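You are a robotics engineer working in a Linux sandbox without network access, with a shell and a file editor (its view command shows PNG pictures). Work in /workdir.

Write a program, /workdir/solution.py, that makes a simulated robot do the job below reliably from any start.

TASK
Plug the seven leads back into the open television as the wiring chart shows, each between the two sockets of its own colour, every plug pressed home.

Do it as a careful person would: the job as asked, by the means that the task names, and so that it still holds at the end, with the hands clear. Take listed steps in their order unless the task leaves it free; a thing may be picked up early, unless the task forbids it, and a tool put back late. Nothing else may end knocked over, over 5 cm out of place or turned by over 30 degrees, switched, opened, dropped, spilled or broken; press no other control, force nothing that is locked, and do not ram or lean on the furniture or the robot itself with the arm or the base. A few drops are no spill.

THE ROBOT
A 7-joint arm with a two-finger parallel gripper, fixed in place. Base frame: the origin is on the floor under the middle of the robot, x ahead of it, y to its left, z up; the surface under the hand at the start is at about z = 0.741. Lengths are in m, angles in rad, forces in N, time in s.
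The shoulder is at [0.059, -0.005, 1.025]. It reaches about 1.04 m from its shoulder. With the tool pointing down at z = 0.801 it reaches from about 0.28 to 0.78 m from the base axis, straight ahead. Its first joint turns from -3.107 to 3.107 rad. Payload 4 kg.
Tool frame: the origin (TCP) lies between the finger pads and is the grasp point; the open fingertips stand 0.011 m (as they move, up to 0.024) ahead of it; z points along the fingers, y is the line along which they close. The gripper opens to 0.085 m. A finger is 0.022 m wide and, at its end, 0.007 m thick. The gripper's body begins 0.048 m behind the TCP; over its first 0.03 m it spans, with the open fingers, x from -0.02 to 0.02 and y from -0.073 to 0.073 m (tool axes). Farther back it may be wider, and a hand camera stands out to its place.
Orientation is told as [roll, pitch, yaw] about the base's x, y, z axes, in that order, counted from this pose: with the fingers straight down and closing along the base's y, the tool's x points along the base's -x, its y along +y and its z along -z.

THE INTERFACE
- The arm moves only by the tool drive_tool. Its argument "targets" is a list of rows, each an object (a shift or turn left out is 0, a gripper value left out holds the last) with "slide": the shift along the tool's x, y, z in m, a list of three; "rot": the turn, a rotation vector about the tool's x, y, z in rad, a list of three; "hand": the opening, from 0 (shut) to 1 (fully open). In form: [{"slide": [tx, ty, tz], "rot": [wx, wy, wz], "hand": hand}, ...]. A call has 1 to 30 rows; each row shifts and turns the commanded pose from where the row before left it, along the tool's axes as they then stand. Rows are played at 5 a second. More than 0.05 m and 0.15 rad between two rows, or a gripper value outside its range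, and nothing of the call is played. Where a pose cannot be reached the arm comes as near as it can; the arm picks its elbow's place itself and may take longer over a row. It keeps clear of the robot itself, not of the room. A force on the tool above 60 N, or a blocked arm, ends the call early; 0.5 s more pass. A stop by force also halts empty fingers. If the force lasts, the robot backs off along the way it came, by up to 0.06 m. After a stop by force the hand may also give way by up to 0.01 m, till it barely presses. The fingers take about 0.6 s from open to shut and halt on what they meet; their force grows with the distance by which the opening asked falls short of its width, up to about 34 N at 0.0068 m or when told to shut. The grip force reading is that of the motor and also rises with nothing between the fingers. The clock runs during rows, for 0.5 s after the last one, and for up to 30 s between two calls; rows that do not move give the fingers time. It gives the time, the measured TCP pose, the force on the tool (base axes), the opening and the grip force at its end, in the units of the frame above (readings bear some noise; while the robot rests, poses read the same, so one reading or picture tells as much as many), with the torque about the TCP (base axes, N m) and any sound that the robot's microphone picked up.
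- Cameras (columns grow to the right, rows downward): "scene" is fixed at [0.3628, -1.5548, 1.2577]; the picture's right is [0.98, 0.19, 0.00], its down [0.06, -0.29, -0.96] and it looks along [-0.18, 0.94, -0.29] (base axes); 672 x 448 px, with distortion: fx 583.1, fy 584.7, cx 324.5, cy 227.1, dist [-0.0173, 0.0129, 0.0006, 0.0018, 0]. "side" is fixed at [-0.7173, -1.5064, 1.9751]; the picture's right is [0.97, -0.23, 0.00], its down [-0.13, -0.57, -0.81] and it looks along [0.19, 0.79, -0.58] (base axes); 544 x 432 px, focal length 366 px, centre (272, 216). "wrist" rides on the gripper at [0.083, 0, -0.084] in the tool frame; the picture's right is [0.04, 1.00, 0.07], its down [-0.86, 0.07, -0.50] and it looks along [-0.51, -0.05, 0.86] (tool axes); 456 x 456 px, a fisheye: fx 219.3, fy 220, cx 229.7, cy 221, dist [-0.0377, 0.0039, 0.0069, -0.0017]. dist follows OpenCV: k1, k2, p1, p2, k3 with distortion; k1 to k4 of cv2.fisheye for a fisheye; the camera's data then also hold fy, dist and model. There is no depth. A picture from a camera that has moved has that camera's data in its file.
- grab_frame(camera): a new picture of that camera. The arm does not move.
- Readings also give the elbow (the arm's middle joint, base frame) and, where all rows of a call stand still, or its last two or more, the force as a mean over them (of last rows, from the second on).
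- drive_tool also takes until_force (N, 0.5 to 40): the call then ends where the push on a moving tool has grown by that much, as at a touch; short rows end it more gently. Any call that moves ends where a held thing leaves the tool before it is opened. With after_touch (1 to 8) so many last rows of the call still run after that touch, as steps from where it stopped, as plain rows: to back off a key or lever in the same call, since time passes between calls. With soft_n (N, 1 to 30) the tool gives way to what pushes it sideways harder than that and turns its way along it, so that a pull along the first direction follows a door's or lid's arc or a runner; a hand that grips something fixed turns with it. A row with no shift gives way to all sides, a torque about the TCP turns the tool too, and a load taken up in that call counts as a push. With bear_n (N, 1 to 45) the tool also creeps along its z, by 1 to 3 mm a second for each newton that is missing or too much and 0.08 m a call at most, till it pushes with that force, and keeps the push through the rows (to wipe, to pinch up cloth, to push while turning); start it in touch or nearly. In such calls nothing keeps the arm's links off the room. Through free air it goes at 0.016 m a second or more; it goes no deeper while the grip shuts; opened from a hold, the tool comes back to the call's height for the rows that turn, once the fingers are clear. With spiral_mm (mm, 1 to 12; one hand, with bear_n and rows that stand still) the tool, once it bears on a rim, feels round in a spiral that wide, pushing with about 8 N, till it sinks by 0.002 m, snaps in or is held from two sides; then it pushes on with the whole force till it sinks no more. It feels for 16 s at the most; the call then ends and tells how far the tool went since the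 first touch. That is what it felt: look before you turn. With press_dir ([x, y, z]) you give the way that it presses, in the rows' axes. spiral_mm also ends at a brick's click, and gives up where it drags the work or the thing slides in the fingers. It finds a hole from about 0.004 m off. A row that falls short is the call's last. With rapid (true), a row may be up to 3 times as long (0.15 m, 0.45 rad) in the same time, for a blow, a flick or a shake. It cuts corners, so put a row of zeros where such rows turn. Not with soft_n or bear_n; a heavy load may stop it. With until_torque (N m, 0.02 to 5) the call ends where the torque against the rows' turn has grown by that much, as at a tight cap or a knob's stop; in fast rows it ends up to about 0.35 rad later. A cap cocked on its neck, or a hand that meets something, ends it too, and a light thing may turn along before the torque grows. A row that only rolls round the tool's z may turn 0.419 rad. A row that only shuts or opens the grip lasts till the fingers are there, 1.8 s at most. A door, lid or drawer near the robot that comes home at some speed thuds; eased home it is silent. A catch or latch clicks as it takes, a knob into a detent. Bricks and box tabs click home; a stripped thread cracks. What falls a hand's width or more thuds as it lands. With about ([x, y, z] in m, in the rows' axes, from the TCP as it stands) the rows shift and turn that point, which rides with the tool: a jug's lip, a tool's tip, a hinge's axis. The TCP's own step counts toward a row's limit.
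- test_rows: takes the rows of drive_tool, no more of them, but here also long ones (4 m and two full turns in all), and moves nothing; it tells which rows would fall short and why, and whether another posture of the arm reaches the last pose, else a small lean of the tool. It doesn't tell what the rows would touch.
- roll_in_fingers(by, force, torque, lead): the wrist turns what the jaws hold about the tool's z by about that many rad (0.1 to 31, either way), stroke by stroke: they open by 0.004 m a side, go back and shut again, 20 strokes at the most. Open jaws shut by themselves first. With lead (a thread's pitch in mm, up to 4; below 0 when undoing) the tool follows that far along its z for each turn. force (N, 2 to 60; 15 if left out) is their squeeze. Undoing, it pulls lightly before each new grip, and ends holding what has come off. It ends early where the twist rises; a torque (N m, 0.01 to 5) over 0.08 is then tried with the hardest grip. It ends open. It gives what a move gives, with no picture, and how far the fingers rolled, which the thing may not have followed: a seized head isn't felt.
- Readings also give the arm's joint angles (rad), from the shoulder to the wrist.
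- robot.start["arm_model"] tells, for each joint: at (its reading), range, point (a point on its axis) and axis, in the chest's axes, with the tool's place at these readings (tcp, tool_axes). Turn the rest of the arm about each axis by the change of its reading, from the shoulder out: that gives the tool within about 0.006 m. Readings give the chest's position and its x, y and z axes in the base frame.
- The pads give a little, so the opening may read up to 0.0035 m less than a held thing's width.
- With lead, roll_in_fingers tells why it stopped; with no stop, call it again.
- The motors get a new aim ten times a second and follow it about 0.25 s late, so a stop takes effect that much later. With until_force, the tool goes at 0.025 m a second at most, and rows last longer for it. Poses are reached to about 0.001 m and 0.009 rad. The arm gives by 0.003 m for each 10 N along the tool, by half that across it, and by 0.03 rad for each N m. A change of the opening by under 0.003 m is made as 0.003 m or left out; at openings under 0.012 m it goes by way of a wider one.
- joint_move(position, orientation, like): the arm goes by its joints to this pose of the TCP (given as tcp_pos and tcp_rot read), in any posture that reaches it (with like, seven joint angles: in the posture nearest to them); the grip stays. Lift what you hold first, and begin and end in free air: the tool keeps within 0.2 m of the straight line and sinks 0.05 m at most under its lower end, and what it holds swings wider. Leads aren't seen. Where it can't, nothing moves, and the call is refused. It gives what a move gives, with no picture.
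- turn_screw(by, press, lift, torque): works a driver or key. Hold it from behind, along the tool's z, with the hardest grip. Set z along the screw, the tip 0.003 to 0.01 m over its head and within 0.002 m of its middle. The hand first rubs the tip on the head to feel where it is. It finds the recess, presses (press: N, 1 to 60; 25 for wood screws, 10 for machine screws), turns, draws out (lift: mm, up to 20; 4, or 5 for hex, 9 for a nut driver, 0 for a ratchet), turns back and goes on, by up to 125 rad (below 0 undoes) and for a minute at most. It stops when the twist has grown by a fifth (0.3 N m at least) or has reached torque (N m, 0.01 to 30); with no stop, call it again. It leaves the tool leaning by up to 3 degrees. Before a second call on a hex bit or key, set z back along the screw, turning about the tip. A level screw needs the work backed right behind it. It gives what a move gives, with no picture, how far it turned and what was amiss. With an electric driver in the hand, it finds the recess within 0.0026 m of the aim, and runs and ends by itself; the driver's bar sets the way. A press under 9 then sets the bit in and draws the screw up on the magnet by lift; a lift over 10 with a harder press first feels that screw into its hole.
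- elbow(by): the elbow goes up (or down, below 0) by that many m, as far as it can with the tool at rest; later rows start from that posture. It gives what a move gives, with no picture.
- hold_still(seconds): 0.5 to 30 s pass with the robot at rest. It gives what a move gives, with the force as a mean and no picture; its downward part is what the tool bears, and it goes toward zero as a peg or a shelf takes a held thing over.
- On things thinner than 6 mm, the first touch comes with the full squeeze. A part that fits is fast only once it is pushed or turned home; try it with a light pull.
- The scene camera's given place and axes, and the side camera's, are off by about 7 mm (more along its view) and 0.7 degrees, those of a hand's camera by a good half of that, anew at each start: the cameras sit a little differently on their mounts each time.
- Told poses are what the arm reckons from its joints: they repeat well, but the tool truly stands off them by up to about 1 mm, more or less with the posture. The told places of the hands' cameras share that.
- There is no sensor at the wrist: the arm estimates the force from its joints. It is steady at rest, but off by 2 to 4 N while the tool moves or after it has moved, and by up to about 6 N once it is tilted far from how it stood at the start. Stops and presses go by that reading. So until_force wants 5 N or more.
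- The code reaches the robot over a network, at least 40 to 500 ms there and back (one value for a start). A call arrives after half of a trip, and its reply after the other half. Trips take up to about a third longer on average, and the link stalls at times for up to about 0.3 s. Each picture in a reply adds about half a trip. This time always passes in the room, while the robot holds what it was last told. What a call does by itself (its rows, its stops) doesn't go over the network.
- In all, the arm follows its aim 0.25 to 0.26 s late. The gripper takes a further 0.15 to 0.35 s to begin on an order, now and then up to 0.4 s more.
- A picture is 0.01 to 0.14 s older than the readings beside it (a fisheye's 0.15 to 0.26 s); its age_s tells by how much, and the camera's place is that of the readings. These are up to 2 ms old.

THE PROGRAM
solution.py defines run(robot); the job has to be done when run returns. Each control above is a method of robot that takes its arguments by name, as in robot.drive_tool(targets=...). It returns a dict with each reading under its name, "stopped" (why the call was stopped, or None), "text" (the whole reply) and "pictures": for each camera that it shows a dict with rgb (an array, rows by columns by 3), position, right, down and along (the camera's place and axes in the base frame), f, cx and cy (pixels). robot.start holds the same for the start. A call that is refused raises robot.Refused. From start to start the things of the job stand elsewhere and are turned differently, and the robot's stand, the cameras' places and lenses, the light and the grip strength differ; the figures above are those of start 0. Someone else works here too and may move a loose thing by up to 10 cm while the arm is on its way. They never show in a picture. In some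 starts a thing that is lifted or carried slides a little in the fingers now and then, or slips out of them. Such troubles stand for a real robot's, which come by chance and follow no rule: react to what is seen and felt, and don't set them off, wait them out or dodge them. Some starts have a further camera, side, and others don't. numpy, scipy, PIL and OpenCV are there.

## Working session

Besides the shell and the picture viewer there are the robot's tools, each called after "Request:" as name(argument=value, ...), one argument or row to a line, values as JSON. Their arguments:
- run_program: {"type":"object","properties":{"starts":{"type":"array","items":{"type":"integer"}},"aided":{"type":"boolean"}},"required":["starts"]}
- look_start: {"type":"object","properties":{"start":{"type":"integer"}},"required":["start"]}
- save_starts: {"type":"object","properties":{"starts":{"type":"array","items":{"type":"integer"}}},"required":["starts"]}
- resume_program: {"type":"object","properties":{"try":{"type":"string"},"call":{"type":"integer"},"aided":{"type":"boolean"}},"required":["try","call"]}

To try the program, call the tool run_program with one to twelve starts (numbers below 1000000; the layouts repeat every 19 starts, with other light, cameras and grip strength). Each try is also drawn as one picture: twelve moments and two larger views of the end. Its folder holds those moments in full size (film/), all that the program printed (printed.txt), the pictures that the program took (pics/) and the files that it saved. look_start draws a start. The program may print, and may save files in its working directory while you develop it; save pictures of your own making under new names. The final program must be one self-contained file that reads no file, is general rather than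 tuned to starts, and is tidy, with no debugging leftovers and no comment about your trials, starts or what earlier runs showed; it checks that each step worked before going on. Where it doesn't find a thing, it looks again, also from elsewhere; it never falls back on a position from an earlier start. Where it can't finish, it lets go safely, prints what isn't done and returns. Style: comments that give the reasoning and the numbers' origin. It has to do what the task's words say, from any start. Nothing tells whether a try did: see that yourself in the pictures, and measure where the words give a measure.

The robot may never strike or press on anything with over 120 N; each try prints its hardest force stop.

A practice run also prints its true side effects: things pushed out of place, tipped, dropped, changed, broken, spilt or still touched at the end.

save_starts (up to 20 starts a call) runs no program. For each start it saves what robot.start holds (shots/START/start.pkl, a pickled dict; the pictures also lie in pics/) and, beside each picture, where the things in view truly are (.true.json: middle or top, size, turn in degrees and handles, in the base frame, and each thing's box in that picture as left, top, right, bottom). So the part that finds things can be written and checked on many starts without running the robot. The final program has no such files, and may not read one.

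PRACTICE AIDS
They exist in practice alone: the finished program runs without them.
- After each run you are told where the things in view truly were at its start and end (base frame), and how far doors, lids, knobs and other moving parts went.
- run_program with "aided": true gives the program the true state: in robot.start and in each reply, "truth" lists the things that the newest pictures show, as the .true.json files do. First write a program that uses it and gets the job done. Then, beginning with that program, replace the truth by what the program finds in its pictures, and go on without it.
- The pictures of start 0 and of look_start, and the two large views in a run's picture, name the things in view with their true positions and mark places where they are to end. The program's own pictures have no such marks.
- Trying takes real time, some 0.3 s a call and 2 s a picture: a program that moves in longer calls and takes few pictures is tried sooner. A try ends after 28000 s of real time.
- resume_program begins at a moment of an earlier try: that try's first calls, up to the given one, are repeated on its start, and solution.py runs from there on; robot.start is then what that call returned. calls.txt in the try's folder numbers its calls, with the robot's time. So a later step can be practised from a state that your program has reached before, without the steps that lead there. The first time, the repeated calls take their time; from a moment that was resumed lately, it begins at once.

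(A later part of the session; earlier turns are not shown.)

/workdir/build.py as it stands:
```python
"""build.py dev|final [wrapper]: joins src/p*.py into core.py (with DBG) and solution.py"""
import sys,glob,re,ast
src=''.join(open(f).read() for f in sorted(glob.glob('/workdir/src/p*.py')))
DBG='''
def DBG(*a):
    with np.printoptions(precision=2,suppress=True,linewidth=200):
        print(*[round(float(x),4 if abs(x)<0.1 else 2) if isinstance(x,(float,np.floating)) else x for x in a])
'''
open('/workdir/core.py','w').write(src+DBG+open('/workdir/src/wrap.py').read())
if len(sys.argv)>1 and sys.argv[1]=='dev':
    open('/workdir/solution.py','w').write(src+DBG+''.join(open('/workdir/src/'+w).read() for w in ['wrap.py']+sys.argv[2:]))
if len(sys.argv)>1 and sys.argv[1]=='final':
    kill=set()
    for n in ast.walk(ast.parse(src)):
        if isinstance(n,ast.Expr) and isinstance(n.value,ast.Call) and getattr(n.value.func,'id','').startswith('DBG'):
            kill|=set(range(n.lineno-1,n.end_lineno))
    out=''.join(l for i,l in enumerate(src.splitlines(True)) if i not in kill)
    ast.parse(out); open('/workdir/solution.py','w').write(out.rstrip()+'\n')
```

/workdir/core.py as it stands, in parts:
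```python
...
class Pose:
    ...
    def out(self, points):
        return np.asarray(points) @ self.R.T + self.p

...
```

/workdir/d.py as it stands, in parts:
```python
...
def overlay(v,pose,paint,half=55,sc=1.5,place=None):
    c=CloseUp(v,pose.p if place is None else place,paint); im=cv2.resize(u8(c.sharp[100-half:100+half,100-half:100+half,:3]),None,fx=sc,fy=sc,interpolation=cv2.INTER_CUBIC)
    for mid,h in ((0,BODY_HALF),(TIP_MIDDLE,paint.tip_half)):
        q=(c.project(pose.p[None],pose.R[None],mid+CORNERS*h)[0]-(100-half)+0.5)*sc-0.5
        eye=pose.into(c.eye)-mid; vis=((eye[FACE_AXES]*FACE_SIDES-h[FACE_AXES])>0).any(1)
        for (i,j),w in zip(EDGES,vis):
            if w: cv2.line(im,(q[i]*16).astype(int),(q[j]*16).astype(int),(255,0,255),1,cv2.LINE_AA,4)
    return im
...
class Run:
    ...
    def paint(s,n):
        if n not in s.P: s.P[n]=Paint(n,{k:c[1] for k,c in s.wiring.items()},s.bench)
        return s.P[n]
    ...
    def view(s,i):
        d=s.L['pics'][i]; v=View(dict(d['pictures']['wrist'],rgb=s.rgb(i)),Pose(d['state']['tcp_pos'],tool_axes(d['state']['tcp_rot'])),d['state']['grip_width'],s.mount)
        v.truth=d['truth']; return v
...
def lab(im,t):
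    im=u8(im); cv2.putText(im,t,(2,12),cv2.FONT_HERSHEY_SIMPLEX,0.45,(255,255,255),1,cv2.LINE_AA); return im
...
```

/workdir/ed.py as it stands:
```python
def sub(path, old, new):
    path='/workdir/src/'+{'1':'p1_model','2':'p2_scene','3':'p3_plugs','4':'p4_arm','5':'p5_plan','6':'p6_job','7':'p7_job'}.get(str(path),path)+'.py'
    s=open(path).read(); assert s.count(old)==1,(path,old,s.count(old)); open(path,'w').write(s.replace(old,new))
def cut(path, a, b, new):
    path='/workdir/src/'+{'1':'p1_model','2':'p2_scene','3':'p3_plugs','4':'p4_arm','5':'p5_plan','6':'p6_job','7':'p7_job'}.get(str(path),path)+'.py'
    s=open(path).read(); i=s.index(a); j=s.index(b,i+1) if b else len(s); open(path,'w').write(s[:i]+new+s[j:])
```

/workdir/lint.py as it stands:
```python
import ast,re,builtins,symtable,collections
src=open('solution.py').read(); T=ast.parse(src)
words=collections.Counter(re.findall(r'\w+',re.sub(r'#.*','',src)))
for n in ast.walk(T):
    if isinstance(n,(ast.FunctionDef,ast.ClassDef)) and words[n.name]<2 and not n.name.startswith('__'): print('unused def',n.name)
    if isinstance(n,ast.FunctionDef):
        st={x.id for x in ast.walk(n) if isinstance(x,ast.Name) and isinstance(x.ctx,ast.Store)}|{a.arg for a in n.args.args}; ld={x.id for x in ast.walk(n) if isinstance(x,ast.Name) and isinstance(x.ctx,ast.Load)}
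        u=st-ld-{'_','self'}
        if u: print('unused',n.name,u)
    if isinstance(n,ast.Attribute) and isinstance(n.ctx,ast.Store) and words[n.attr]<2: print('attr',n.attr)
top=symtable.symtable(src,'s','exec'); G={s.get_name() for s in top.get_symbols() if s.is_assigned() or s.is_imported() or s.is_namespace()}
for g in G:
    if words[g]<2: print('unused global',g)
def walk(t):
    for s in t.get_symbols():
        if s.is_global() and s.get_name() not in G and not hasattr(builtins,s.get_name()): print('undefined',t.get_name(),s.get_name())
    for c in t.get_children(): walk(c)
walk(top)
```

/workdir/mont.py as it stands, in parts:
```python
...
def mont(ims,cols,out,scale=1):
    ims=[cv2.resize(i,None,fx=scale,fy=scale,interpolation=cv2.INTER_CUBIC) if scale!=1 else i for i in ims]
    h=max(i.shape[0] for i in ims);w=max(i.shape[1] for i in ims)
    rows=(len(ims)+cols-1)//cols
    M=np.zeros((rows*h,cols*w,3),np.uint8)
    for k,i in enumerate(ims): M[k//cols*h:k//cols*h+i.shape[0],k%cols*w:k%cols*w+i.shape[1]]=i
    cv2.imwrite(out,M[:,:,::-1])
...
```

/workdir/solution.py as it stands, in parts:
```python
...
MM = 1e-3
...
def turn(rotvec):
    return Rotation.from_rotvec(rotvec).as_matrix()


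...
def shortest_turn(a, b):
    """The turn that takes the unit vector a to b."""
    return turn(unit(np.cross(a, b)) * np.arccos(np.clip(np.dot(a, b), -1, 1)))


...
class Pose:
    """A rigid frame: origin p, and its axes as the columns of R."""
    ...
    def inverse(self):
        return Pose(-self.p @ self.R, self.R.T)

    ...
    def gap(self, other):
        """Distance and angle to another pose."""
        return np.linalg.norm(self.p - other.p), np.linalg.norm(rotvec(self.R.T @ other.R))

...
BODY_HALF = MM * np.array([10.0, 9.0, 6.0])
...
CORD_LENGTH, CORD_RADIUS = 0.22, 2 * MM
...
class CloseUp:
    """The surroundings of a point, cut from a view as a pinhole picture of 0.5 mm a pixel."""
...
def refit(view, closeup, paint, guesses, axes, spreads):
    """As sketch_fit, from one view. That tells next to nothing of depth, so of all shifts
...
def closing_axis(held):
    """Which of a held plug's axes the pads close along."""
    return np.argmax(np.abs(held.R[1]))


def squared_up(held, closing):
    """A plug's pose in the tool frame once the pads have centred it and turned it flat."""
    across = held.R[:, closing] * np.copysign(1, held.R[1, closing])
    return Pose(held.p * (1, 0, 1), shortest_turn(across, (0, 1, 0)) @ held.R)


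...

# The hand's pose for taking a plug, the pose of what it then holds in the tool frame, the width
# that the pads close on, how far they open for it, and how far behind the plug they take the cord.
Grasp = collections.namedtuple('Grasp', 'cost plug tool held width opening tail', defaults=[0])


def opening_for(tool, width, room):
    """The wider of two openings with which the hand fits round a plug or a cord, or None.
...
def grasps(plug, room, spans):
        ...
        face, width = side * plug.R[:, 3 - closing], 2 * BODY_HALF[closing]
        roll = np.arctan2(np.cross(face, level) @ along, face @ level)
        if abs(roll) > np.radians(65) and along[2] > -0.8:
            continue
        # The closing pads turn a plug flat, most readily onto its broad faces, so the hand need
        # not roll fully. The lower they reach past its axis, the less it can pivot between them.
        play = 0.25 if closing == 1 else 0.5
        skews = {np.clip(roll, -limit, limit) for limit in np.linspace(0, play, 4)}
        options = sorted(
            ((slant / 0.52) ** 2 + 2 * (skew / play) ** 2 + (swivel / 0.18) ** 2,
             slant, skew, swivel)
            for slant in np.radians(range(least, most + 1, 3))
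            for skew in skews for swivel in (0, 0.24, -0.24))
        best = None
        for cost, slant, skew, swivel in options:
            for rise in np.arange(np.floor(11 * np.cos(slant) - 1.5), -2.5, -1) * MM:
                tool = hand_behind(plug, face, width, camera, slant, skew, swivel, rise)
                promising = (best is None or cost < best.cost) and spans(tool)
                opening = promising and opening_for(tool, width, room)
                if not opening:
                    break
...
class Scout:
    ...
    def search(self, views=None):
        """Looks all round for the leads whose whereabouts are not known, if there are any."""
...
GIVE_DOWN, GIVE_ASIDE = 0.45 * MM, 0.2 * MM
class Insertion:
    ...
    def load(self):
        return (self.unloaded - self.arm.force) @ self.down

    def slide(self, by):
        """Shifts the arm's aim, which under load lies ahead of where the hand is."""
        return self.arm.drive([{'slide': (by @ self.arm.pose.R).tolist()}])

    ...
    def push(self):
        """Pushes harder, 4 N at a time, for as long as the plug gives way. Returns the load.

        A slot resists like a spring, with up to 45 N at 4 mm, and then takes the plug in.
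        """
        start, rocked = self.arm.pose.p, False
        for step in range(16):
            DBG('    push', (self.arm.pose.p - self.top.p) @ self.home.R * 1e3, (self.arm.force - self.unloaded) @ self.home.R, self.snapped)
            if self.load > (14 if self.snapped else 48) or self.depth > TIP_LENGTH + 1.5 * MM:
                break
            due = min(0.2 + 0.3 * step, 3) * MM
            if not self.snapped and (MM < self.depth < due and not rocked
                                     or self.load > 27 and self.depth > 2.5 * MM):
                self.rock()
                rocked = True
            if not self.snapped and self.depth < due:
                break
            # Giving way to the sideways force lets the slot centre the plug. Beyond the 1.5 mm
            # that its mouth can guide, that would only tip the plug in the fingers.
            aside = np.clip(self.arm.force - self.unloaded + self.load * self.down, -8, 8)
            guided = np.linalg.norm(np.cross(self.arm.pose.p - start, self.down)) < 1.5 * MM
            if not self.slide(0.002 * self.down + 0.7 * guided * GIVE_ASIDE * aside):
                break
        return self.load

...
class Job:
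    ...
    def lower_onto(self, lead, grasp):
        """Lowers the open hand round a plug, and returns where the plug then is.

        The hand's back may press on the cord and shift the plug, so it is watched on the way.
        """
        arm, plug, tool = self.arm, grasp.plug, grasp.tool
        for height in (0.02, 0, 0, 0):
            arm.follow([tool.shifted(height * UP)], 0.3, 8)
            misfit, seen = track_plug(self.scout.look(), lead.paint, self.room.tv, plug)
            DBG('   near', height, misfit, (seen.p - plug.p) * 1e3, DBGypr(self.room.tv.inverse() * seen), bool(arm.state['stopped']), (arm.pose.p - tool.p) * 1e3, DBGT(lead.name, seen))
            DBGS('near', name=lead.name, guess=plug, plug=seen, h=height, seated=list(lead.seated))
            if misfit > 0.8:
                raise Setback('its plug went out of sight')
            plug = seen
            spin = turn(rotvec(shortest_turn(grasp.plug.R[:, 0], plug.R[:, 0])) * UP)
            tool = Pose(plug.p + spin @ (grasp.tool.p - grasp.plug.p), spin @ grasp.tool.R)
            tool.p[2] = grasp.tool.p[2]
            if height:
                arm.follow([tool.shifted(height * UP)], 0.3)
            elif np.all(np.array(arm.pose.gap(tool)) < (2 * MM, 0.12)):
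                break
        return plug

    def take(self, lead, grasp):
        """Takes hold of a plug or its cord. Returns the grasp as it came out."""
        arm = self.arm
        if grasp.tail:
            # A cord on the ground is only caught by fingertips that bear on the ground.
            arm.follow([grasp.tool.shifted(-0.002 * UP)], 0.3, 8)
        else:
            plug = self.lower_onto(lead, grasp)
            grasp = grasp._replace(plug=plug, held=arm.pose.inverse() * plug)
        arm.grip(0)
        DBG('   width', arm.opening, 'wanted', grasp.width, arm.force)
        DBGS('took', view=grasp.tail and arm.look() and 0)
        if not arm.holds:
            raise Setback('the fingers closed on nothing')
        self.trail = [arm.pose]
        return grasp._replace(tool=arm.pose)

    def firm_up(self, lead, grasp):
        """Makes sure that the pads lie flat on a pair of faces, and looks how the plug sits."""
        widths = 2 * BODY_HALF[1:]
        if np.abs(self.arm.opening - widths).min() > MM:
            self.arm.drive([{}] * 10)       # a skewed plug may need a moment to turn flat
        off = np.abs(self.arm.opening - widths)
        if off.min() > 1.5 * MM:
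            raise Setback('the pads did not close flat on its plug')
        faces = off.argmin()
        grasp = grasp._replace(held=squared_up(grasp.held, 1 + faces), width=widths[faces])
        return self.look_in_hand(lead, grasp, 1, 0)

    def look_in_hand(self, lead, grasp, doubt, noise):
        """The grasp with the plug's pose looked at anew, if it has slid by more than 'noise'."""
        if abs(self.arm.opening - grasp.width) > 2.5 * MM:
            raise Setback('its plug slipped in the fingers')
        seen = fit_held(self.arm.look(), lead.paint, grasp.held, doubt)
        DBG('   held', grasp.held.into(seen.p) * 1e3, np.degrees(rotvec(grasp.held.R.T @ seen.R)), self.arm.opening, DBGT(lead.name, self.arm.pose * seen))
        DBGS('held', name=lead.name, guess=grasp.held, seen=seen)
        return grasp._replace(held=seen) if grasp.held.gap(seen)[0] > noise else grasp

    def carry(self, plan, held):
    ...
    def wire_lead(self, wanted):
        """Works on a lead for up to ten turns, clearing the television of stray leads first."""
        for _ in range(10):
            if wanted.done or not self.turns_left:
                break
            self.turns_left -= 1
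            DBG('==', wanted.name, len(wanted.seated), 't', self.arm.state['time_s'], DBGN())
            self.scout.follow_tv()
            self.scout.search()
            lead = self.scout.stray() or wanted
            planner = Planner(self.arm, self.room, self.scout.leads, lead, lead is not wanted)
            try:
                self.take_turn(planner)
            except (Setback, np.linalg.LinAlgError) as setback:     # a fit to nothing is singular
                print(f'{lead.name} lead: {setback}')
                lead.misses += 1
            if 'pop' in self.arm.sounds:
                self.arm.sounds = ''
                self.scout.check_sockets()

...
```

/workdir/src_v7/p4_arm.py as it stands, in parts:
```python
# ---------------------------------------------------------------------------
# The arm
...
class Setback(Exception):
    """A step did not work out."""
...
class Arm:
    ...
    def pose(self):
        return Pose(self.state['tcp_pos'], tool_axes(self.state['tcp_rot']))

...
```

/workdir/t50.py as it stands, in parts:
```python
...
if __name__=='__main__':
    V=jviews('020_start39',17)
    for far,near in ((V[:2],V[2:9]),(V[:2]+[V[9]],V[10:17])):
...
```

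```bash
cd /workdir && export OMP_NUM_THREADS=1 OPENBLAS_NUM_THREADS=1; python3 - <<'E'
from ed import *
cut(3,'def squared_up','# ------','''def squared_up(held, closing, swivel=0):
    """A plug's pose in the tool frame once the pads have centred it and turned it flat.

    Pinched by its rear half, it may still point toward one pad by the angle 'swivel'.
    """
    across = held.R[:, closing] * np.copysign(1, held.R[1, closing])
    R = shortest_turn(across, (0, 1, 0)) @ held.R
    return Pose((held.p[0], swivel * BODY_HALF[0] / 2, held.p[2]),
                turn(swivel * np.cross(R[:, 0], (0, 1, 0))) @ R)


def fit_held(view, paint, held, swivel, doubt):
    """The pose, in the tool frame, of the plug between the pads; 'doubt' widens the search.

    Friction can keep a part of the 'swivel' that it had as the pads closed. Shadows can feign a
    few degrees of that, so it is only looked for in a plug that was taken 6 degrees or more askew.
    """
    guess, closing, askew = view.tool * held, closing_axis(held), abs(swivel) > 0.1
    closeup = CloseUp(view, guess.p, paint)
    closeup.marks[..., 3] = 1
    spreads = np.array([3 * MM * doubt, 1.5 * MM * doubt, 1.5 * MM * doubt, 0.005, 0.005, 0.005])
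    spreads[[closing, 3 + closing, 6 - closing]] = MM, 0.03 * doubt, 0.1 if askew else 0.005
    seen = view.tool.inverse() * refit(view, closeup, paint, [guess], guess.R, spreads)[1]
    kept = askew and seen.R[1, 0] * np.sign(swivel) > 0.05
    return squared_up(seen, closing, kept * seen.R[1, 0])


''')
sub(5,'''# The hand's pose for taking a plug, the pose of what it then holds in the tool frame, the width
# that the pads close on, how far they open for it, and how far behind the plug they take the cord.
Grasp = collections.namedtuple('Grasp', 'cost plug tool held width opening tail', defaults=[0])
''','''# The hand's pose for taking a plug, the pose of what it then holds in the tool frame, the width
# that the pads close on, how far they open for it, how far behind the plug they take the cord, and
# by what angle the plug pointed toward one of them as they closed.
Grasp = collections.namedtuple('Grasp', 'cost plug tool held width opening tail swivel',
                               defaults=(0, 0))
''')
sub(5,'''        options = sorted(
            ((slant / 0.52)''','''        # A plug taken askew may stay so, which the camera cannot tell from the side of the cord.
        swivels = (0, 0.22, -0.22) if camera > 0 else (0, 0.1, -0.1)
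        options = sorted(
            ((slant / 0.52)''')
sub(5,"(swivel / 0.18) ** 2,\n             slant, skew, swivel)","2 * bool(swivel), slant, skew, swivel)")
sub(5,"for swivel in (0, 0.24, -0.24))","for swivel in swivels)")
sub(7,'''        grasp = grasp._replace(held=squared_up(grasp.held, 1 + faces), width=widths[faces])
''','''        grasp = grasp._replace(held=squared_up(grasp.held, 1 + faces), width=widths[faces],
                               swivel=grasp.held.R[1, 0])
''')
sub(7,"lead.paint, grasp.held, doubt)","lead.paint, grasp.held, grasp.swivel, doubt)")
sub(7,"        return grasp._replace(held=seen) if grasp.held.gap(seen)[0] > noise else grasp\n",
'''        moved = grasp.held.gap(seen)[0] > noise or abs(seen.R[1, 0] - grasp.held.R[1, 0]) > 0.02
        return grasp._replace(held=seen) if moved else grasp
''')
sub(7,"if it has slid by more than 'noise'.","if it has swivelled or slid by 'noise'.")
sub(7,'''            if not self.snapped and self.depth < due:
                break
''','''            # A hand that strays farther than it sinks is tipping the plug over on the socket.
            strayed = np.linalg.norm(np.cross(self.arm.pose.p - start, self.down))
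            if not self.snapped and (self.depth < due or strayed > max(self.depth, 2 * MM)):
                break
''')
sub(7,'''            guided = np.linalg.norm(np.cross(self.arm.pose.p - start, self.down)) < 1.5 * MM
            if not self.slide(0.002 * self.down + 0.7 * guided * GIVE_ASIDE * aside):
''','''            if not self.slide(0.002 * self.down + 0.7 * (strayed < 1.5 * MM) * GIVE_ASIDE * aside):
''')
sub(7,"< (2 * MM, 0.12)","< (2 * MM, 0.09)")
sub(7,'''        if not arm.holds:
            raise Setback('the fingers closed on nothing')
''','''        if not arm.holds or not grasp.tail and arm.opening < 3 * CORD_RADIUS:
            raise Setback('the fingers missed it')
''')
sub(7,'''        """Works on a lead for up to ten turns, clearing the television of stray leads first."""
        for _ in range(10):
            if wanted.done or not self.turns_left:
                break
            self.turns_left -= 1
''','''        """Gives a lead up to nine turns for each plug, clearing the television of strays first."""
        patience = 9
        while patience and self.turns_left and not wanted.done:
            patience, self.turns_left, seated = patience - 1, self.turns_left - 1, len(wanted.seated)
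''')
sub(7,'''            if 'pop' in self.arm.sounds:
''','''            if len(wanted.seated) > seated:
                patience = 9
            if 'pop' in self.arm.sounds:
''')
sub(7,"            patience, self.turns_left, seated = patience - 1, self.turns_left - 1, len(wanted.seated)\n","            self.turns_left -= 1\n            patience, seated = patience - 1, len(wanted.seated)\n")
E
python3 build.py; python3 build.py final; python3 lint.py; awk 'length>100' solution.py; grep -n "def holds" -A6 src/p4_arm.py
cat > t65.py <<'E'
from d import *
rows=pickle.load(open('v/ins.pkl','rb')); ims=[]
for x in rows:
    if abs(x['pre'].R[1,0])>0.2 and x['held'][1][1]>18.35:
        r=Run(x['run']); h=x['held'][0][4]
        for pic,w,tilt,seen,guess in x['held'][:2]:
            v=r.view(pic); h=fit_held(v,r.paint(x['name']),h,x['pre'].R[1,0],1)
        ims.append(lab(overlay(v,v.tool*h,r.paint(x['name']),60,2)*1.3,f"{x['run'][9:]} {tilt} {np.degrees(h.R[1,0]):.1f}"))
mont(ims,6,'v/m.png',1)
E
python3 t65.py
```

```text
unused def run
unused global run
124:    def holds(self):
125-        # Shut pads read nothing when they are empty, and 2 mm on a cord.
126-        return self.opening > MM
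127-
128-    @property
129-    def force(self):
130-        return np.array(self.state['ft_force'])
```

View /workdir/v/m.png

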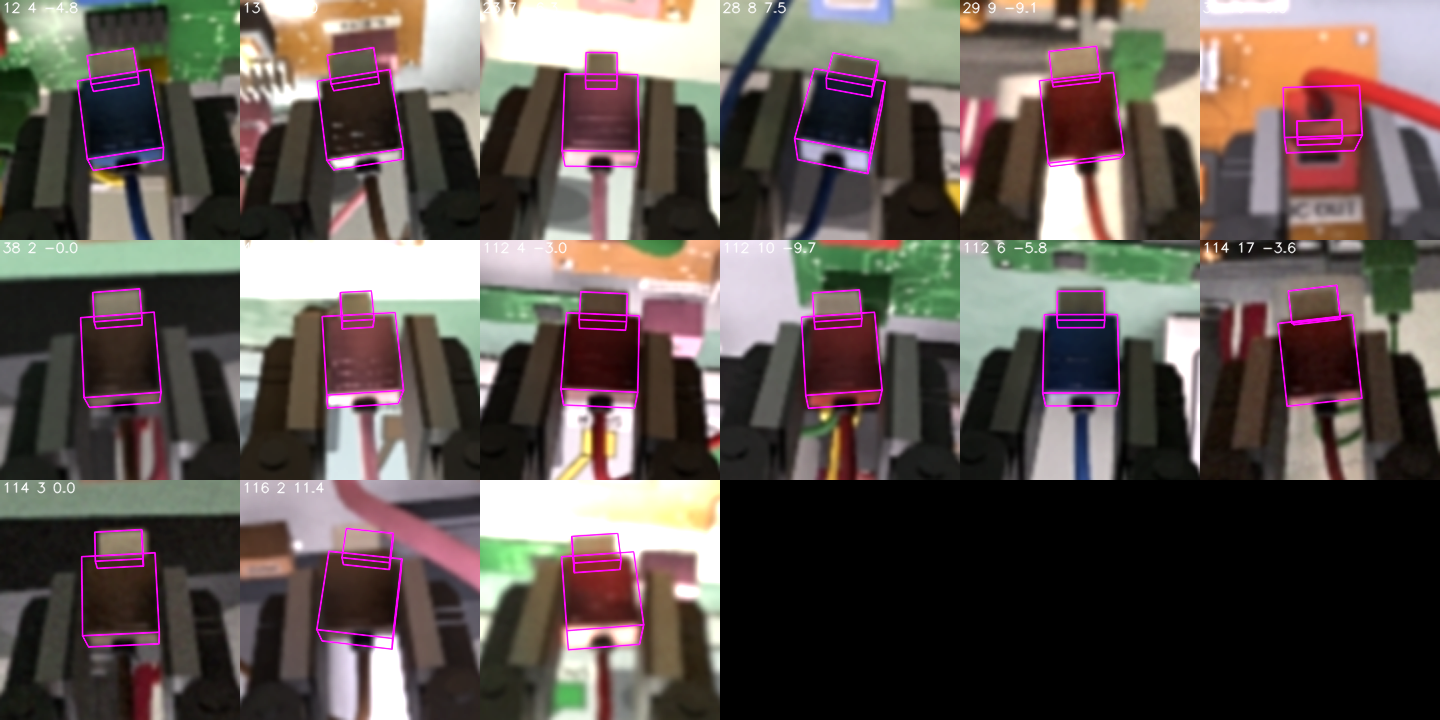

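```bash
cd /workdir && export OMP_NUM_THREADS=1 OPENBLAS_NUM_THREADS=1; python3 - <<'E'
from ed import *
sub(3,'''    guess, closing, askew = view.tool * held, closing_axis(held), abs(swivel) > 0.1
''','''    closing, askew = closing_axis(held), abs(swivel) > 0.1
    guess = view.tool * squared_up(held, closing)
''')
E
python3 build.py; cat > t65.py <<'E'
from d import *
rows=pickle.load(open('v/ins.pkl','rb')); out=[]
for x in rows:
    if abs(x['pre'].R[1,0])>0.1:
        r=Run(x['run']); h=x['held'][0][4]; a=[]
        for pic,w,tilt,seen,guess in x['held'][:2]:
            v=r.view(pic); h=fit_held(v,r.paint(x['name']),h,x['pre'].R[1,0],1); a.append(round(np.degrees(h.R[1,0])))
        P=v.tool*h; out.append(f"{x['run'][9:]}:{a} tilt {np.degrees(np.arccos(-P.R[2,0])):.0f}/{tilt}")
print('; '.join(out))
E
python3 t65.py; python3 mkx.py 027_start112 52 red; grep -n "seated=" src/x1.py | head -1; python3 build.py dev x1.py; sed -n 293,297p runs/027_start112/calls.txt
```

```text
12:[-7, -4] tilt 4/4; 13:[-9, -4] tilt 4/4; 14:[0, 0] tilt 1/None; 14:[-3, -4] tilt 4/4; 21:[7, 0] tilt 1/4; 22:[0, 0] tilt 2/None; 22:[0, 0] tilt 1/1; 22:[0, 0] tilt 1/1; 23:[-10, -6] tilt 5/7; 25:[0, 0] tilt 1/None; 26:[-5, -5] tilt 5/6; 28:[8, 7] tilt 7/8; 28:[-7, 0] tilt 0/3; 29:[-9, -8] tilt 8/9; 30:[0, 0] tilt 1/2; 30:[0, 0] tilt 1/10; 30:[0, 0] tilt 3/1; 32:[-5, -4] tilt 5/3; 32:[-5, 0] tilt 2/2; 35:[0, 0] tilt 3/3; 36:[0, 0] tilt 3/1; 38:[0, 0] tilt 1/3; 38:[0, 0] tilt 1/2; 42:[0, -4] tilt 3/5; 43:[-5, -4] tilt 4/5; 45:[0, 0] tilt 2/4; 106:[0, 0] tilt 3/1; 107:[0, -5] tilt 5/4; 107:[0, 0] tilt 1/1; 111:[0, 0] tilt 2/4; 111:[0, 0] tilt 1/1; 112:[-4, -3] tilt 3/4; 112:[-10, -9] tilt 9/10; 112:[-5, -6] tilt 7/6; 113:[0, 0] tilt 4/2; 113:[4, 4] tilt 5/4; 114:[-7, -3] tilt 3/17; 114:[0, 0] tilt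 2/12; 114:[0, 0] tilt 1/3; 115:[0, 0] tilt 2/1; 116:[0, 0] tilt 3/2; 116:[7, 0] tilt 4/2; 117:[-6, -4] tilt 4/None; 117:[-5, -3] tilt 3/3; 117:[0, 0] tilt 0/1; 118:[6, 4] tilt 3/5; 39:[0, 0] tilt 2/None; 39:[-11, -9] tilt 10/9
5:    seated={'white': [], 'yellow': [3, 2], 'green': [5, 4], 'red': [6], 'blue': [], 'pink': [], 'brown': []}
293 583.6 s drive_tool
294 590.5 s drive_tool
295 591.4 s drive_tool
296 592.3 s drive_tool
297 600.4 s joint_move
```

Request:
resume_program(
  try="027_start112",
  call=295,
  aided=true,
)

```text
start 112: the program ran to its end; ended at 831 s after 135 calls; force stops 0; side effects: none; picture: runs/029_start112/film.png
truly, at the start (base frame, m): brown lead middle [0.58, 0.085, 0.748]; brown plug middle [0.464, 0.134, 0.751], turned -114.0 degrees; brown plug middle [0.696, 0.038, 0.751], turned -115.0 degrees; pink lead middle [0.6, 0.18, 0.749]; pink plug middle [0.477, 0.171, 0.751], turned -92.0 degrees; pink plug middle [0.716, 0.219, 0.751], turned -64.0 degrees; red lead middle [0.649, 0.176, 0.748]; red plug middle [0.521, 0.214, 0.751], turned -106.0 degrees; red plug middle [0.777, 0.139, 0.751], turned -105.0 degrees; blue lead middle [0.413, -0.548, 0.748]; blue plug middle [0.288, -0.51, 0.751], turned -106.0 degrees; blue plug middle [0.539, -0.584, 0.751], turned -106.0 degrees; green lead middle [0.535, 0.281, 0.748]; green plug middle [0.401, 0.278, 0.751], turned -88.0 degrees; green plug middle [0.668, 0.286, 0.751], turned -88.0 degrees; yellow lead middle [0.507, -0.411, 0.748]
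truly, at the end (base frame, m): brown lead middle [0.58, 0.085, 0.748]; brown plug middle [0.464, 0.134, 0.751], turned -114.0 degrees; brown plug middle [0.696, 0.038, 0.751], turned -115.0 degrees; pink lead middle [0.504, 0.131, 0.748]; pink plug middle [0.389, 0.176, 0.751], turned -106.0 degrees; pink plug middle [0.619, 0.083, 0.751], turned -111.0 degrees; red lead middle [0.492, -0.139, 0.852]; red plug middle [0.514, -0.078, 0.791], turned -106.0 degrees; red plug middle [0.488, -0.185, 0.791], turned -104.0 degrees; blue lead middle [0.413, -0.548, 0.748]; blue plug middle [0.288, -0.51, 0.751], turned -106.0 degrees; blue plug middle [0.539, -0.584, 0.751], turned -106.0 degrees; green lead middle [0.421, -0.095, 0.833]; green plug middle [0.434, -0.172, 0.791], turned -105.0 degrees; yellow lead middle [0.378, -0.186, 0.853]; yellow plug middle [0.364, -0.151, 0.791], turned 77.0 degrees
TRUE-est [ 0.8 -1.  -1.1] tilt 64
   near 0 0.14 [ 0.14  0.06 -0.  ] [98 26  5] False [0.2  0.11 0.07] TRUE-est [ 0.8 -1.2 -1.1] tilt 64
   width 0.0188 wanted 0.018 [ 1.2 -1.6  2.9]
   held [ 1.42 -0.65 -0.15] [ 0.   -0.05 -7.4 ] 0.0188 TRUE-est [ 0.4 -1.4 -0.7] tilt 65
   held [-0.04  0.04 -0.03] [-0.1   0.76  0.46] 0.0188 TRUE-est [ 0.1 -1.  -0.1] tilt 2
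   level 2.74 [ 0.5 -0.9  1.3]
   level 0.8 [-0.6 -0.2  8.1]
   feel [-0.   -0.19  0.41] 0.9
    push [ 0.9  -0.19  0.41] [-3.8   0.97  0.17] False
    push [ 1.4  -0.19  0.41] [-5.8   0.66  0.55] False
    push [ 1.4  -0.12  0.29] [-9.9   0.5   1.11] False
    push [ 1.4  -0.21  0.32] [-13.5    0.79   0.21] False
    push [1.3  0.01 0.36] [-15.6    0.02   1.64] False
    push [ 4.2  -1.26 -0.14] [-14.    -0.68  -0.35] False
    push [ 4.3  -1.28 -0.24] [-16.9   -0.87  -0.31] False
    push [ 6.6  -1.75 -0.43] [-17.1   -1.31  -0.82] False
    push [ 6.8  -1.77 -0.53] [-21.4   -2.59  -0.19] False
    push [ 7.1  -1.84 -0.82] [-24.5   -1.35  -0.19] False
    push [ 7.8  -2.01 -1.09] [-26.9   -2.37   0.68] False
    push [ 9.3  -1.68 -1.38] [-27.3   -1.54  -0.14] False
    push [12.4  -1.29 -1.06] [-25.6    0.27   2.19] False
    push [ 6.1  -0.51  0.8 ] [-6.21 -3.17  1.3 ] False
    push [ 6.2  -0.54  0.71] [-10.41  -3.26   2.15] False
    push [ 6.   -0.63  0.73] [-14.21  -2.36   3.26] False
    push [ 6.2  -0.95  0.71] [-16.7   -1.87   1.9 ] False
    push [ 6.7  -1.36  0.71] [-18.7   -1.8    2.19] False
    push [ 6.9  -1.48  0.63] [-22.61  -3.18   2.84] False
    push [ 6.9  -1.58  0.66] [-26.3   -1.42   1.58] False
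    push [ 7.2  -1.63  0.46] [-29.9   -1.52   2.01] False
    push [10.3  -1.49  0.64] [-27.7   -0.99   2.91] False
   held [1.01 0.78 0.58] [-0.29  4.44  7.4 ] 0.018 TRUE-est [-4.6 -0.2 -1.8] tilt 6
   level 3.26 [-0.1  1.3  0.2]
   level 3.8 [2.1 0.  2.2]
   level 1.0 [-3.1 -1.4  4.9]
   feel [0.   0.1  0.51] 1.2
    push [1.2  0.1  0.51] [-5.1   1.05  1.28] False
    push [2.2  0.15 0.7 ] [-9.    0.52  1.21] False
    push [2.6  0.15 0.7 ] [-11.4    0.45   1.74] False
    push [2.6  0.08 0.41] [-13.7    0.43   2.05] False
    push [3.1  0.13 0.61] [-17.     0.6    0.67] False
    push [3.6  0.1  0.51] [-20.1   -0.73   1.92] False
    push [3.9  0.   0.53] [-23.2   -0.73   2.33] False
    push [ 4.3  -0.05  0.34] [-26.9   -0.28   2.02] False
    push [ 4.4  -0.12  0.46] [-30.3   -0.13   0.95] False
    push [9.1  0.07 2.48] [-25.     1.62   5.97] True
END pic 20 call 135 real 287 cpu 41
```

```bash
cd /workdir; grep -vE '^ +fit|posture|found' runs/029_start112/printed.txt | sed -E 's/ +/ /g; s/ real.*//; s/array//g' | awk '/^== red/{f=1} f' | head -60 | cut -c1-170
```

```text
== red 1 t 665.0 pic 11 call 40
 tv shift [0.28 0.6 0. ] 0.0003
 seen red 3 [([ 61. , 254.2, -29.2]), ([ 60.8, 254. , -29.6])] [99 25 3] TRUE-est [ 0.9 -1. -1.1] tilt 64
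 plan 6.77 plug [ 61 254] socket [ 30 -48] w 18 slant 36 g 5.23 tail 0 lean [0.6 0. ] lying None yaw -1.55 orbit -2.99
 near 0.02 0.16 [0.03 0. 0. ] [99 26 4] False [-0.27 0.21 20.07] TRUE-est [ 0.8 -1. -1.1] tilt 64
 near 0 0.14 [ 0.14 0.06 -0. ] [98 26 5] False [0.2 0.11 0.07] TRUE-est [ 0.8 -1.2 -1.1] tilt 64
 width 0.0188 wanted 0.018 [ 1.2 -1.6 2.9]
 held [ 1.42 -0.65 -0.15] [ 0. -0.05 -7.4 ] 0.0188 TRUE-est [ 0.4 -1.4 -0.7] tilt 65
 held [-0.04 0.04 -0.03] [-0.1 0.76 0.46] 0.0188 TRUE-est [ 0.1 -1. -0.1] tilt 2
 level 2.74 [ 0.5 -0.9 1.3]
 level 0.8 [-0.6 -0.2 8.1]
 feel [-0. -0.19 0.41] 0.9
 push [ 0.9 -0.19 0.41] [-3.8 0.97 0.17] False
 push [ 1.4 -0.19 0.41] [-5.8 0.66 0.55] False
 push [ 1.4 -0.12 0.29] [-9.9 0.5 1.11] False
 push [ 1.4 -0.21 0.32] [-13.5 0.79 0.21] False
 push [1.3 0.01 0.36] [-15.6 0.02 1.64] False
 push [ 4.2 -1.26 -0.14] [-14. -0.68 -0.35] False
 push [ 4.3 -1.28 -0.24] [-16.9 -0.87 -0.31] False
 push [ 6.6 -1.75 -0.43] [-17.1 -1.31 -0.82] False
 push [ 6.8 -1.77 -0.53] [-21.4 -2.59 -0.19] False
 push [ 7.1 -1.84 -0.82] [-24.5 -1.35 -0.19] False
 push [ 7.8 -2.01 -1.09] [-26.9 -2.37 0.68] False
 push [ 9.3 -1.68 -1.38] [-27.3 -1.54 -0.14] False
 push [12.4 -1.29 -1.06] [-25.6 0.27 2.19] False
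 push [ 6.1 -0.51 0.8 ] [-6.21 -3.17 1.3 ] False
 push [ 6.2 -0.54 0.71] [-10.41 -3.26 2.15] False
 push [ 6. -0.63 0.73] [-14.21 -2.36 3.26] False
 push [ 6.2 -0.95 0.71] [-16.7 -1.87 1.9 ] False
 push [ 6.7 -1.36 0.71] [-18.7 -1.8 2.19] False
 push [ 6.9 -1.48 0.63] [-22.61 -3.18 2.84] False
 push [ 6.9 -1.58 0.66] [-26.3 -1.42 1.58] False
 push [ 7.2 -1.63 0.46] [-29.9 -1.52 2.01] False
 push [10.3 -1.49 0.64] [-27.7 -0.99 2.91] False
 held [1.01 0.78 0.58] [-0.29 4.44 7.4 ] 0.018 TRUE-est [-4.6 -0.2 -1.8] tilt 6
 level 3.26 [-0.1 1.3 0.2]
 level 3.8 [2.1 0. 2.2]
 level 1.0 [-3.1 -1.4 4.9]
 feel [0. 0.1 0.51] 1.2
 push [1.2 0.1 0.51] [-5.1 1.05 1.28] False
 push [2.2 0.15 0.7 ] [-9. 0.52 1.21] False
 push [2.6 0.15 0.7 ] [-11.4 0.45 1.74] False
 push [2.6 0.08 0.41] [-13.7 0.43 2.05] False
 push [3.1 0.13 0.61] [-17. 0.6 0.67] False
 push [3.6 0.1 0.51] [-20.1 -0.73 1.92] False
 push [3.9 0. 0.53] [-23.2 -0.73 2.33] False
 push [ 4.3 -0.05 0.34] [-26.9 -0.28 2.02] False
 push [ 4.4 -0.12 0.46] [-30.3 -0.13 0.95] False
 push [9.1 0.07 2.48] [-25. 1.62 5.97] True
END pic 20 call 135
```

```bash
cd /workdir && cat > t66.py <<'E'
exec(open('t64.py').read().split('D=coll')[0])
F=collections.defaultdict(lambda:collections.defaultdict(list)); S=collections.defaultdict(list)
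for n,h,c in P:
    if not c or n=='020_start39': continue
    c=np.array(c,float); pre=c[c[:,6]==0]
    if not len(pre): continue
    if c[:,6].any(): F[n][h.split()[0]].append(int(round(-pre[:,3].min())))
    if pre[:,0].max()>9.3 and -pre[:,3].min()>20: S[n].append((h.split()[0],int(-pre[:,3].min()),bool(c[:,6].any())))
for n in F: print(n,' '.join(f"{k[:2]}{v}".replace(' ','') for k,v in F[n].items()),S.get(n,''))
E
python3 t66.py
```

```text
017_start12 gr[17,16] ye[22,31] re[14,20] bl[31,17] pi[27,13] br[17,15] wh[12,11] [('blue', 29, False), ('blue', 30, True), ('pink', 27, True)]
017_start13 gr[12,15] ye[16,28] re[26,22] bl[26,12] pi[15,17] br[18,18] wh[30,15] 
017_start14 gr[22,19] ye[11,16] re[10,10] bl[15,12] pi[12,22] br[20,26] wh[22,24] 
017_start15 gr[12,16] ye[18,20] re[11,20] bl[19,16] pi[13,20] br[29,20] wh[20,23] 
017_start16 gr[20,23] ye[24,24] re[21,21] bl[11,11] pi[19,16] br[12,20] wh[12,12] 
017_start17 gr[28,17] ye[14,17] re[18,11] bl[15,19] pi[17,18] br[17,13] wh[25,19] 
017_start18 gr[18,20] ye[18,20] re[23,13] bl[19,20] pi[18,20] br[13,17] wh[14,20] 
017_start21 gr[18,16] ye[18,12] re[17,25] bl[12,24] pi[21,18] br[17,20] wh[20,22] [('green', 26, False), ('green', 24, False)]
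017_start22 gr[13,15] ye[16,17] re[19,18] bl[21,23] pi[15,14] br[11,29] wh[14,21] 
017_start23 gr[13,31] ye[12,20] re[25,16] bl[15,18] pi[19,13] br[21,12] wh[17,12] [('pink', 30, False)]
017_start25 gr[12,14] ye[25,14] re[11,18] bl[30,19] pi[15,11] br[12,28] wh[13,20] 
017_start26 gr[18,13] ye[20,25] re[11,28] bl[29,18,10] pi[23,24] br[21,18] wh[25,28] [('yellow', 26, False), ('blue', 32, False)]
020_start27 gr[16,14] ye[18,20] re[17,10] bl[16,21] pi[13,14] br[13,12] wh[17,12] 
020_start28 gr[16,14] ye[16,22] re[20,17] bl[16,29] pi[12,22] br[13,15] wh[16,15] 
020_start29 gr[12,29] ye[25,21] re[25,12] bl[19,21] pi[18,16] br[19,18] wh[19,17] [('red', 33, False)]
020_start30 gr[10,24] ye[19,26] re[14,12] bl[13,14] pi[12,11] br[19,16] wh[20,16] [('red', 37, False)]
020_start32 gr[15,13] ye[24,22] re[28,21] bl[16,18] pi[21,24] br[22,14] wh[20,18] 
020_start35 gr[14,16] ye[14,20] re[16,13] bl[11,13] pi[17,21] br[24,17] wh[12,22] 
020_start36 gr[17,19] ye[20,28] re[22,29] bl[14,16,20] pi[15,16] br[22,17] wh[14,20] [('yellow', 28, True), ('red', 27, False), ('red', 29, True)]
020_start38 gr[20,28] ye[15,28] re[27,24] bl[20,11] pi[20,13] br[19,24] wh[26,12] [('green', 28, True)]
020_start42 gr[19,22] ye[10,14] re[14,23] bl[17,16] pi[20,25] br[13,50] wh[14,17] 
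020_start43 gr[19,25] ye[20,28] re[17,17] bl[10,14] pi[19,12] br[28,12] wh[20,17] 
020_start45 gr[13,19] ye[19,18] re[16,19] bl[21,19] pi[19,21] br[21,24] wh[22,15] 
027_start100 gr[7,17] ye[19,13] re[20,18] bl[18,25] pi[18,19] br[14,18] wh[18,21] 
027_start106 gr[26,19] ye[13,28] re[13,12] bl[17,14] pi[12,24] br[23,22] wh[29,23] 
027_start107 gr[14,17] ye[14,13] re[14,20] bl[18,16] pi[20,20] br[12,15] wh[12,11] 
027_start111 gr[15,13] ye[11,15] re[29,28] bl[17,12] pi[12,15] br[16,12] wh[14,19] [('red', 28, False), ('red', 28, False)]
027_start112 gr[19,13] ye[19,16] re[19,15] bl[17,21] pi[17,23] br[16,26,28] wh[19,12] [('red', 29, False), ('red', 38, False)]
027_start113 gr[14,28] ye[14,24] re[12,29] bl[20,14] pi[13,18] br[18,13] wh[30,13] [('red', 29, True)]
027_start114 gr[14,16] ye[22,26] re[14,24] bl[28,16] pi[12,18] br[14,14] wh[10,22] 
027_start115 gr[12,22] ye[13,12] re[15,10] bl[22,28] pi[23,11] br[16,14] wh[27,19] 
027_start116 gr[10,13] ye[15,28] re[25,18] bl[21,17] pi[19,16] br[19,18] wh[16,23] 
027_start117 gr[9,26] ye[15,11] re[26,24] bl[15,12] pi[10,21] br[14,23] wh[15,17] 
027_start118 gr[12,20] ye[18,28] re[28,13] bl[16,13] pi[14,23] wh[22,16] 
027_start39 gr[19,18] ye[22,23] re[24,29] bl[15,13] pi[17,17] br[12,18] wh[16,13] 
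028_start118 br[18,16] [('brown', 37, False)]
```

```bash
cd /workdir && export OMP_NUM_THREADS=1 OPENBLAS_NUM_THREADS=1; python3 build.py; python3 build.py dev; tail -30 solution.py | head -20; cp -r src src_v8
```

```text
def DBGT(name, pose):
    T = [t for t in _LAST.get('truth') or [] if t['name'] == name + ' plug']
    if not T: return ''
    c = pose.out((0.004, 0, 0)); t = min(T, key=lambda t: np.linalg.norm(t['centre'] - c))
    return f"TRUE-est {np.round((t['centre'] - c) @ pose.R * 1e3, 1)} tilt {t.get('tilt')}"
class _Spy:
    def __init__(s, r):
        s.r = r; s.start = r.start; s.Refused = r.Refused; s.state = r.start
    def __getattr__(s, n):
        def f(**k):
            _LOG['calls'].append([n, {a: (len(b) if a == 'targets' else b) for a, b in k.items()}])
            out = getattr(s.r, n)(**k)
            if 'tcp_pos' in out: s.state = out
            _LOG['calls'][-1].append({a: b for a, b in out.items() if a not in ('pictures', 'truth', 'text', 'chest axes', 'chest position')})
            if n == 'grab_frame':
                _LAST['truth'] = out.get('truth')
                _LOG['pics'].append(dict(pictures={c: {a: b for a, b in p.items() if a != 'rgb'} for c, p in out['pictures'].items()}, call=len(_LOG['calls']), truth=out.get('truth'), state={a: s.state[a] for a in ('tcp_pos', 'tcp_rot', 'grip_width', 'joint angles', 'time_s')}))
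            return out
        return f
_run = run
```

Request:
run_program(
  starts=[118,61,80,99,55,74,93,54,73,67,70,76],
  aided=true,
)

```text
start 118: the program ran to its end; ended at 2071 s after 1290 calls; force stops 0; side effects: none; picture: runs/030_start118/film.png
truly, at the start (base frame, m): brown lead middle [0.581, -0.021, 0.752]; brown plug middle [0.486, 0.059, 0.754], turned -127.0 degrees; brown plug middle [0.68, -0.098, 0.753], turned -129.0 degrees; pink lead middle [0.578, 0.134, 0.75]; pink plug middle [0.455, 0.148, 0.753], turned -96.0 degrees; pink plug middle [0.702, 0.123, 0.753], turned -96.0 degrees; red lead middle [0.514, 0.101, 0.75]; red plug middle [0.388, 0.143, 0.753], turned -108.0 degrees; red plug middle [0.642, 0.062, 0.753], turned -108.0 degrees; blue lead middle [0.39, -0.598, 0.75]; blue plug middle [0.26, -0.611, 0.753], turned -84.0 degrees; blue plug middle [0.52, -0.583, 0.753], turned -84.0 degrees; green lead middle [0.555, 0.193, 0.75]; green plug middle [0.422, 0.213, 0.753], turned -98.0 degrees; green plug middle [0.687, 0.177, 0.753], turned -98.0 degrees; yellow lead middle [0.53, -0.498, 0.75]
truly, at the end (base frame, m): brown lead middle [0.473, -0.051, 0.824]; brown plug middle [0.426, -0.008, 0.794], turned 79.0 degrees; brown plug middle [0.501, -0.066, 0.794], turned -102.0 degrees; pink lead middle [0.612, -0.116, 0.843]; pink plug middle [0.563, -0.078, 0.794], turned -102.0 degrees; pink plug middle [0.609, -0.158, 0.793], turned 79.0 degrees; red lead middle [0.491, -0.23, 0.843]; red plug middle [0.523, -0.163, 0.794], turned 80.0 degrees; red plug middle [0.5, -0.27, 0.794], turned -102.0 degrees; blue lead middle [0.54, -0.292, 0.855]; blue plug middle [0.588, -0.251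, 0.794], turned -101.0 degrees; blue plug middle [0.517, -0.326, 0.794], turned -102.0 degrees; green lead middle [0.401, -0.21, 0.855]; green plug middle [0.446, -0.259, 0.794], turned 77.0 degrees; green plug middle [0.393, -0.162, 0.793], turned -99.0 degrees; yellow lead middle [0.399, -0.266, 0.856]
                                                                                                                                                                                                                                                                                                                                                                                                                                                                                                                                                                                                                                                                                                                                                                                                                                                                                                                                                                                                                                                                                                                                                                                                                                                                                                                                                                                                                                                                                                                                                                                                                                                                                                                                                                                                                                                                                                                                                                                                                                                                                                                                                                             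                                                                                                                                                                                                                                                                                                                                                                                                                     .

start 61: the program ran to its end; ended at 1949 s after 1025 calls; force stops 0; side effects: none; picture: runs/030_start61/film.png
truly, at the start (base frame, m): brown lead middle [0.581, -0.021, 0.752]; brown plug middle [0.486, 0.059, 0.754], turned -127.0 degrees; brown plug middle [0.68, -0.098, 0.753], turned -129.0 degrees; pink lead middle [0.578, 0.134, 0.75]; pink plug middle [0.455, 0.148, 0.753], turned -96.0 degrees; pink plug middle [0.702, 0.123, 0.753], turned -96.0 degrees; red lead middle [0.514, 0.101, 0.75]; red plug middle [0.388, 0.143, 0.753], turned -108.0 degrees; red plug middle [0.642, 0.062, 0.753], turned -108.0 degrees; blue lead middle [0.39, -0.598, 0.75]; blue plug middle [0.26, -0.611, 0.753], turned -84.0 degrees; blue plug middle [0.52, -0.583, 0.753], turned -84.0 degrees; green lead middle [0.555, 0.193, 0.75]; green plug middle [0.422, 0.213, 0.753], turned -98.0 degrees; green plug middle [0.687, 0.177, 0.753], turned -98.0 degrees; yellow lead middle [0.53, -0.498, 0.75]
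truly, at the end (base frame, m): brown lead middle [0.449, -0.06, 0.838]; brown plug middle [0.431, -0.006, 0.793], turned 78.0 degrees; brown plug middle [0.506, -0.065, 0.793], turned 76.0 degrees; pink lead middle [0.617, -0.121, 0.825]; pink plug middle [0.566, -0.078, 0.793], turned 80.0 degrees; pink plug middle [0.612, -0.158, 0.793], turned 78.0 degrees; red lead middle [0.492, -0.231, 0.836]; red plug middle [0.527, -0.162, 0.793], turned 79.0 degrees; red plug middle [0.503, -0.269, 0.793], turned -102.0 degrees; blue lead middle [0.542, -0.291, 0.854]; blue plug middle [0.591, -0.25, 0.793], turned -103.0 degrees; blue plug middle [0.518, -0.326, 0.793], turned -102.0 degrees; green lead middle [0.405, -0.201, 0.851]; green plug middle [0.396, -0.159, 0.793], turned 80.0 degrees; green plug middle [0.449, -0.257, 0.793], turned -103.0 degrees; yellow lead middle [0.406, -0.296, 0.846]
                                                                                                                                                                                                                                                                                                                                                                                                                                                                                                                                                                                                                                                                                                                                                                                                                                                                                                                                                                                                                                                                                                                                                                                                                                                                                                                                                                                                                                                                                                                                                 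                                                                                                                                                                                                                                                                                                                                                                                                                                                                                                                                                                                                                                                                                                                                                                                                                                                                                                                                                                                                                                                 .

start 80: the program ran to its end; ended at 2250 s after 967 calls; force stops 0; side effects: none; picture: runs/030_start80/film.png
truly, at the start (base frame, m): brown lead middle [0.581, -0.021, 0.744]; brown plug middle [0.486, 0.059, 0.746], turned -127.0 degrees; brown plug middle [0.68, -0.098, 0.746], turned -129.0 degrees; pink lead middle [0.578, 0.134, 0.743]; pink plug middle [0.455, 0.148, 0.746], turned -96.0 degrees; pink plug middle [0.702, 0.123, 0.746], turned -96.0 degrees; red lead middle [0.514, 0.101, 0.743]; red plug middle [0.388, 0.143, 0.746], turned -108.0 degrees; red plug middle [0.642, 0.062, 0.746], turned -108.0 degrees; blue lead middle [0.39, -0.598, 0.743]; blue plug middle [0.26, -0.611, 0.746], turned -84.0 degrees; blue plug middle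 [0.52, -0.583, 0.746], turned -84.0 degrees; green lead middle [0.555, 0.193, 0.743]; green plug middle [0.422, 0.213, 0.746], turned -98.0 degrees; green plug middle [0.687, 0.177, 0.746], turned -98.0 degrees; yellow lead middle [0.53, -0.498, 0.743]
truly, at the end (base frame, m): brown lead middle [0.451, -0.062, 0.83]; brown plug middle [0.432, -0.007, 0.786], turned 78.0 degrees; brown plug middle [0.507, -0.065, 0.786], turned 76.0 degrees; pink lead middle [0.61, -0.116, 0.81]; pink plug middle [0.567, -0.079, 0.786], turned 80.0 degrees; pink plug middle [0.613, -0.158, 0.786], turned 76.0 degrees; red lead middle [0.497, -0.224, 0.84]; red plug middle [0.528, -0.162, 0.786], turned -104.0 degrees; red plug middle [0.503, -0.269, 0.786], turned -103.0 degrees; blue lead middle [0.543, -0.29, 0.848]; blue plug middle [0.591, -0.251, 0.786], turned -103.0 degrees; blue plug middle [0.519, -0.326, 0.786], turned -102.0 degrees; green lead middle [0.409, -0.201, 0.845]; green plug middle [0.397, -0.159, 0.786], turned 80.0 degrees; green plug middle [0.449, -0.257, 0.786], turned -103.0 degrees; yellow lead middle [0.405, -0.295, 0.84]
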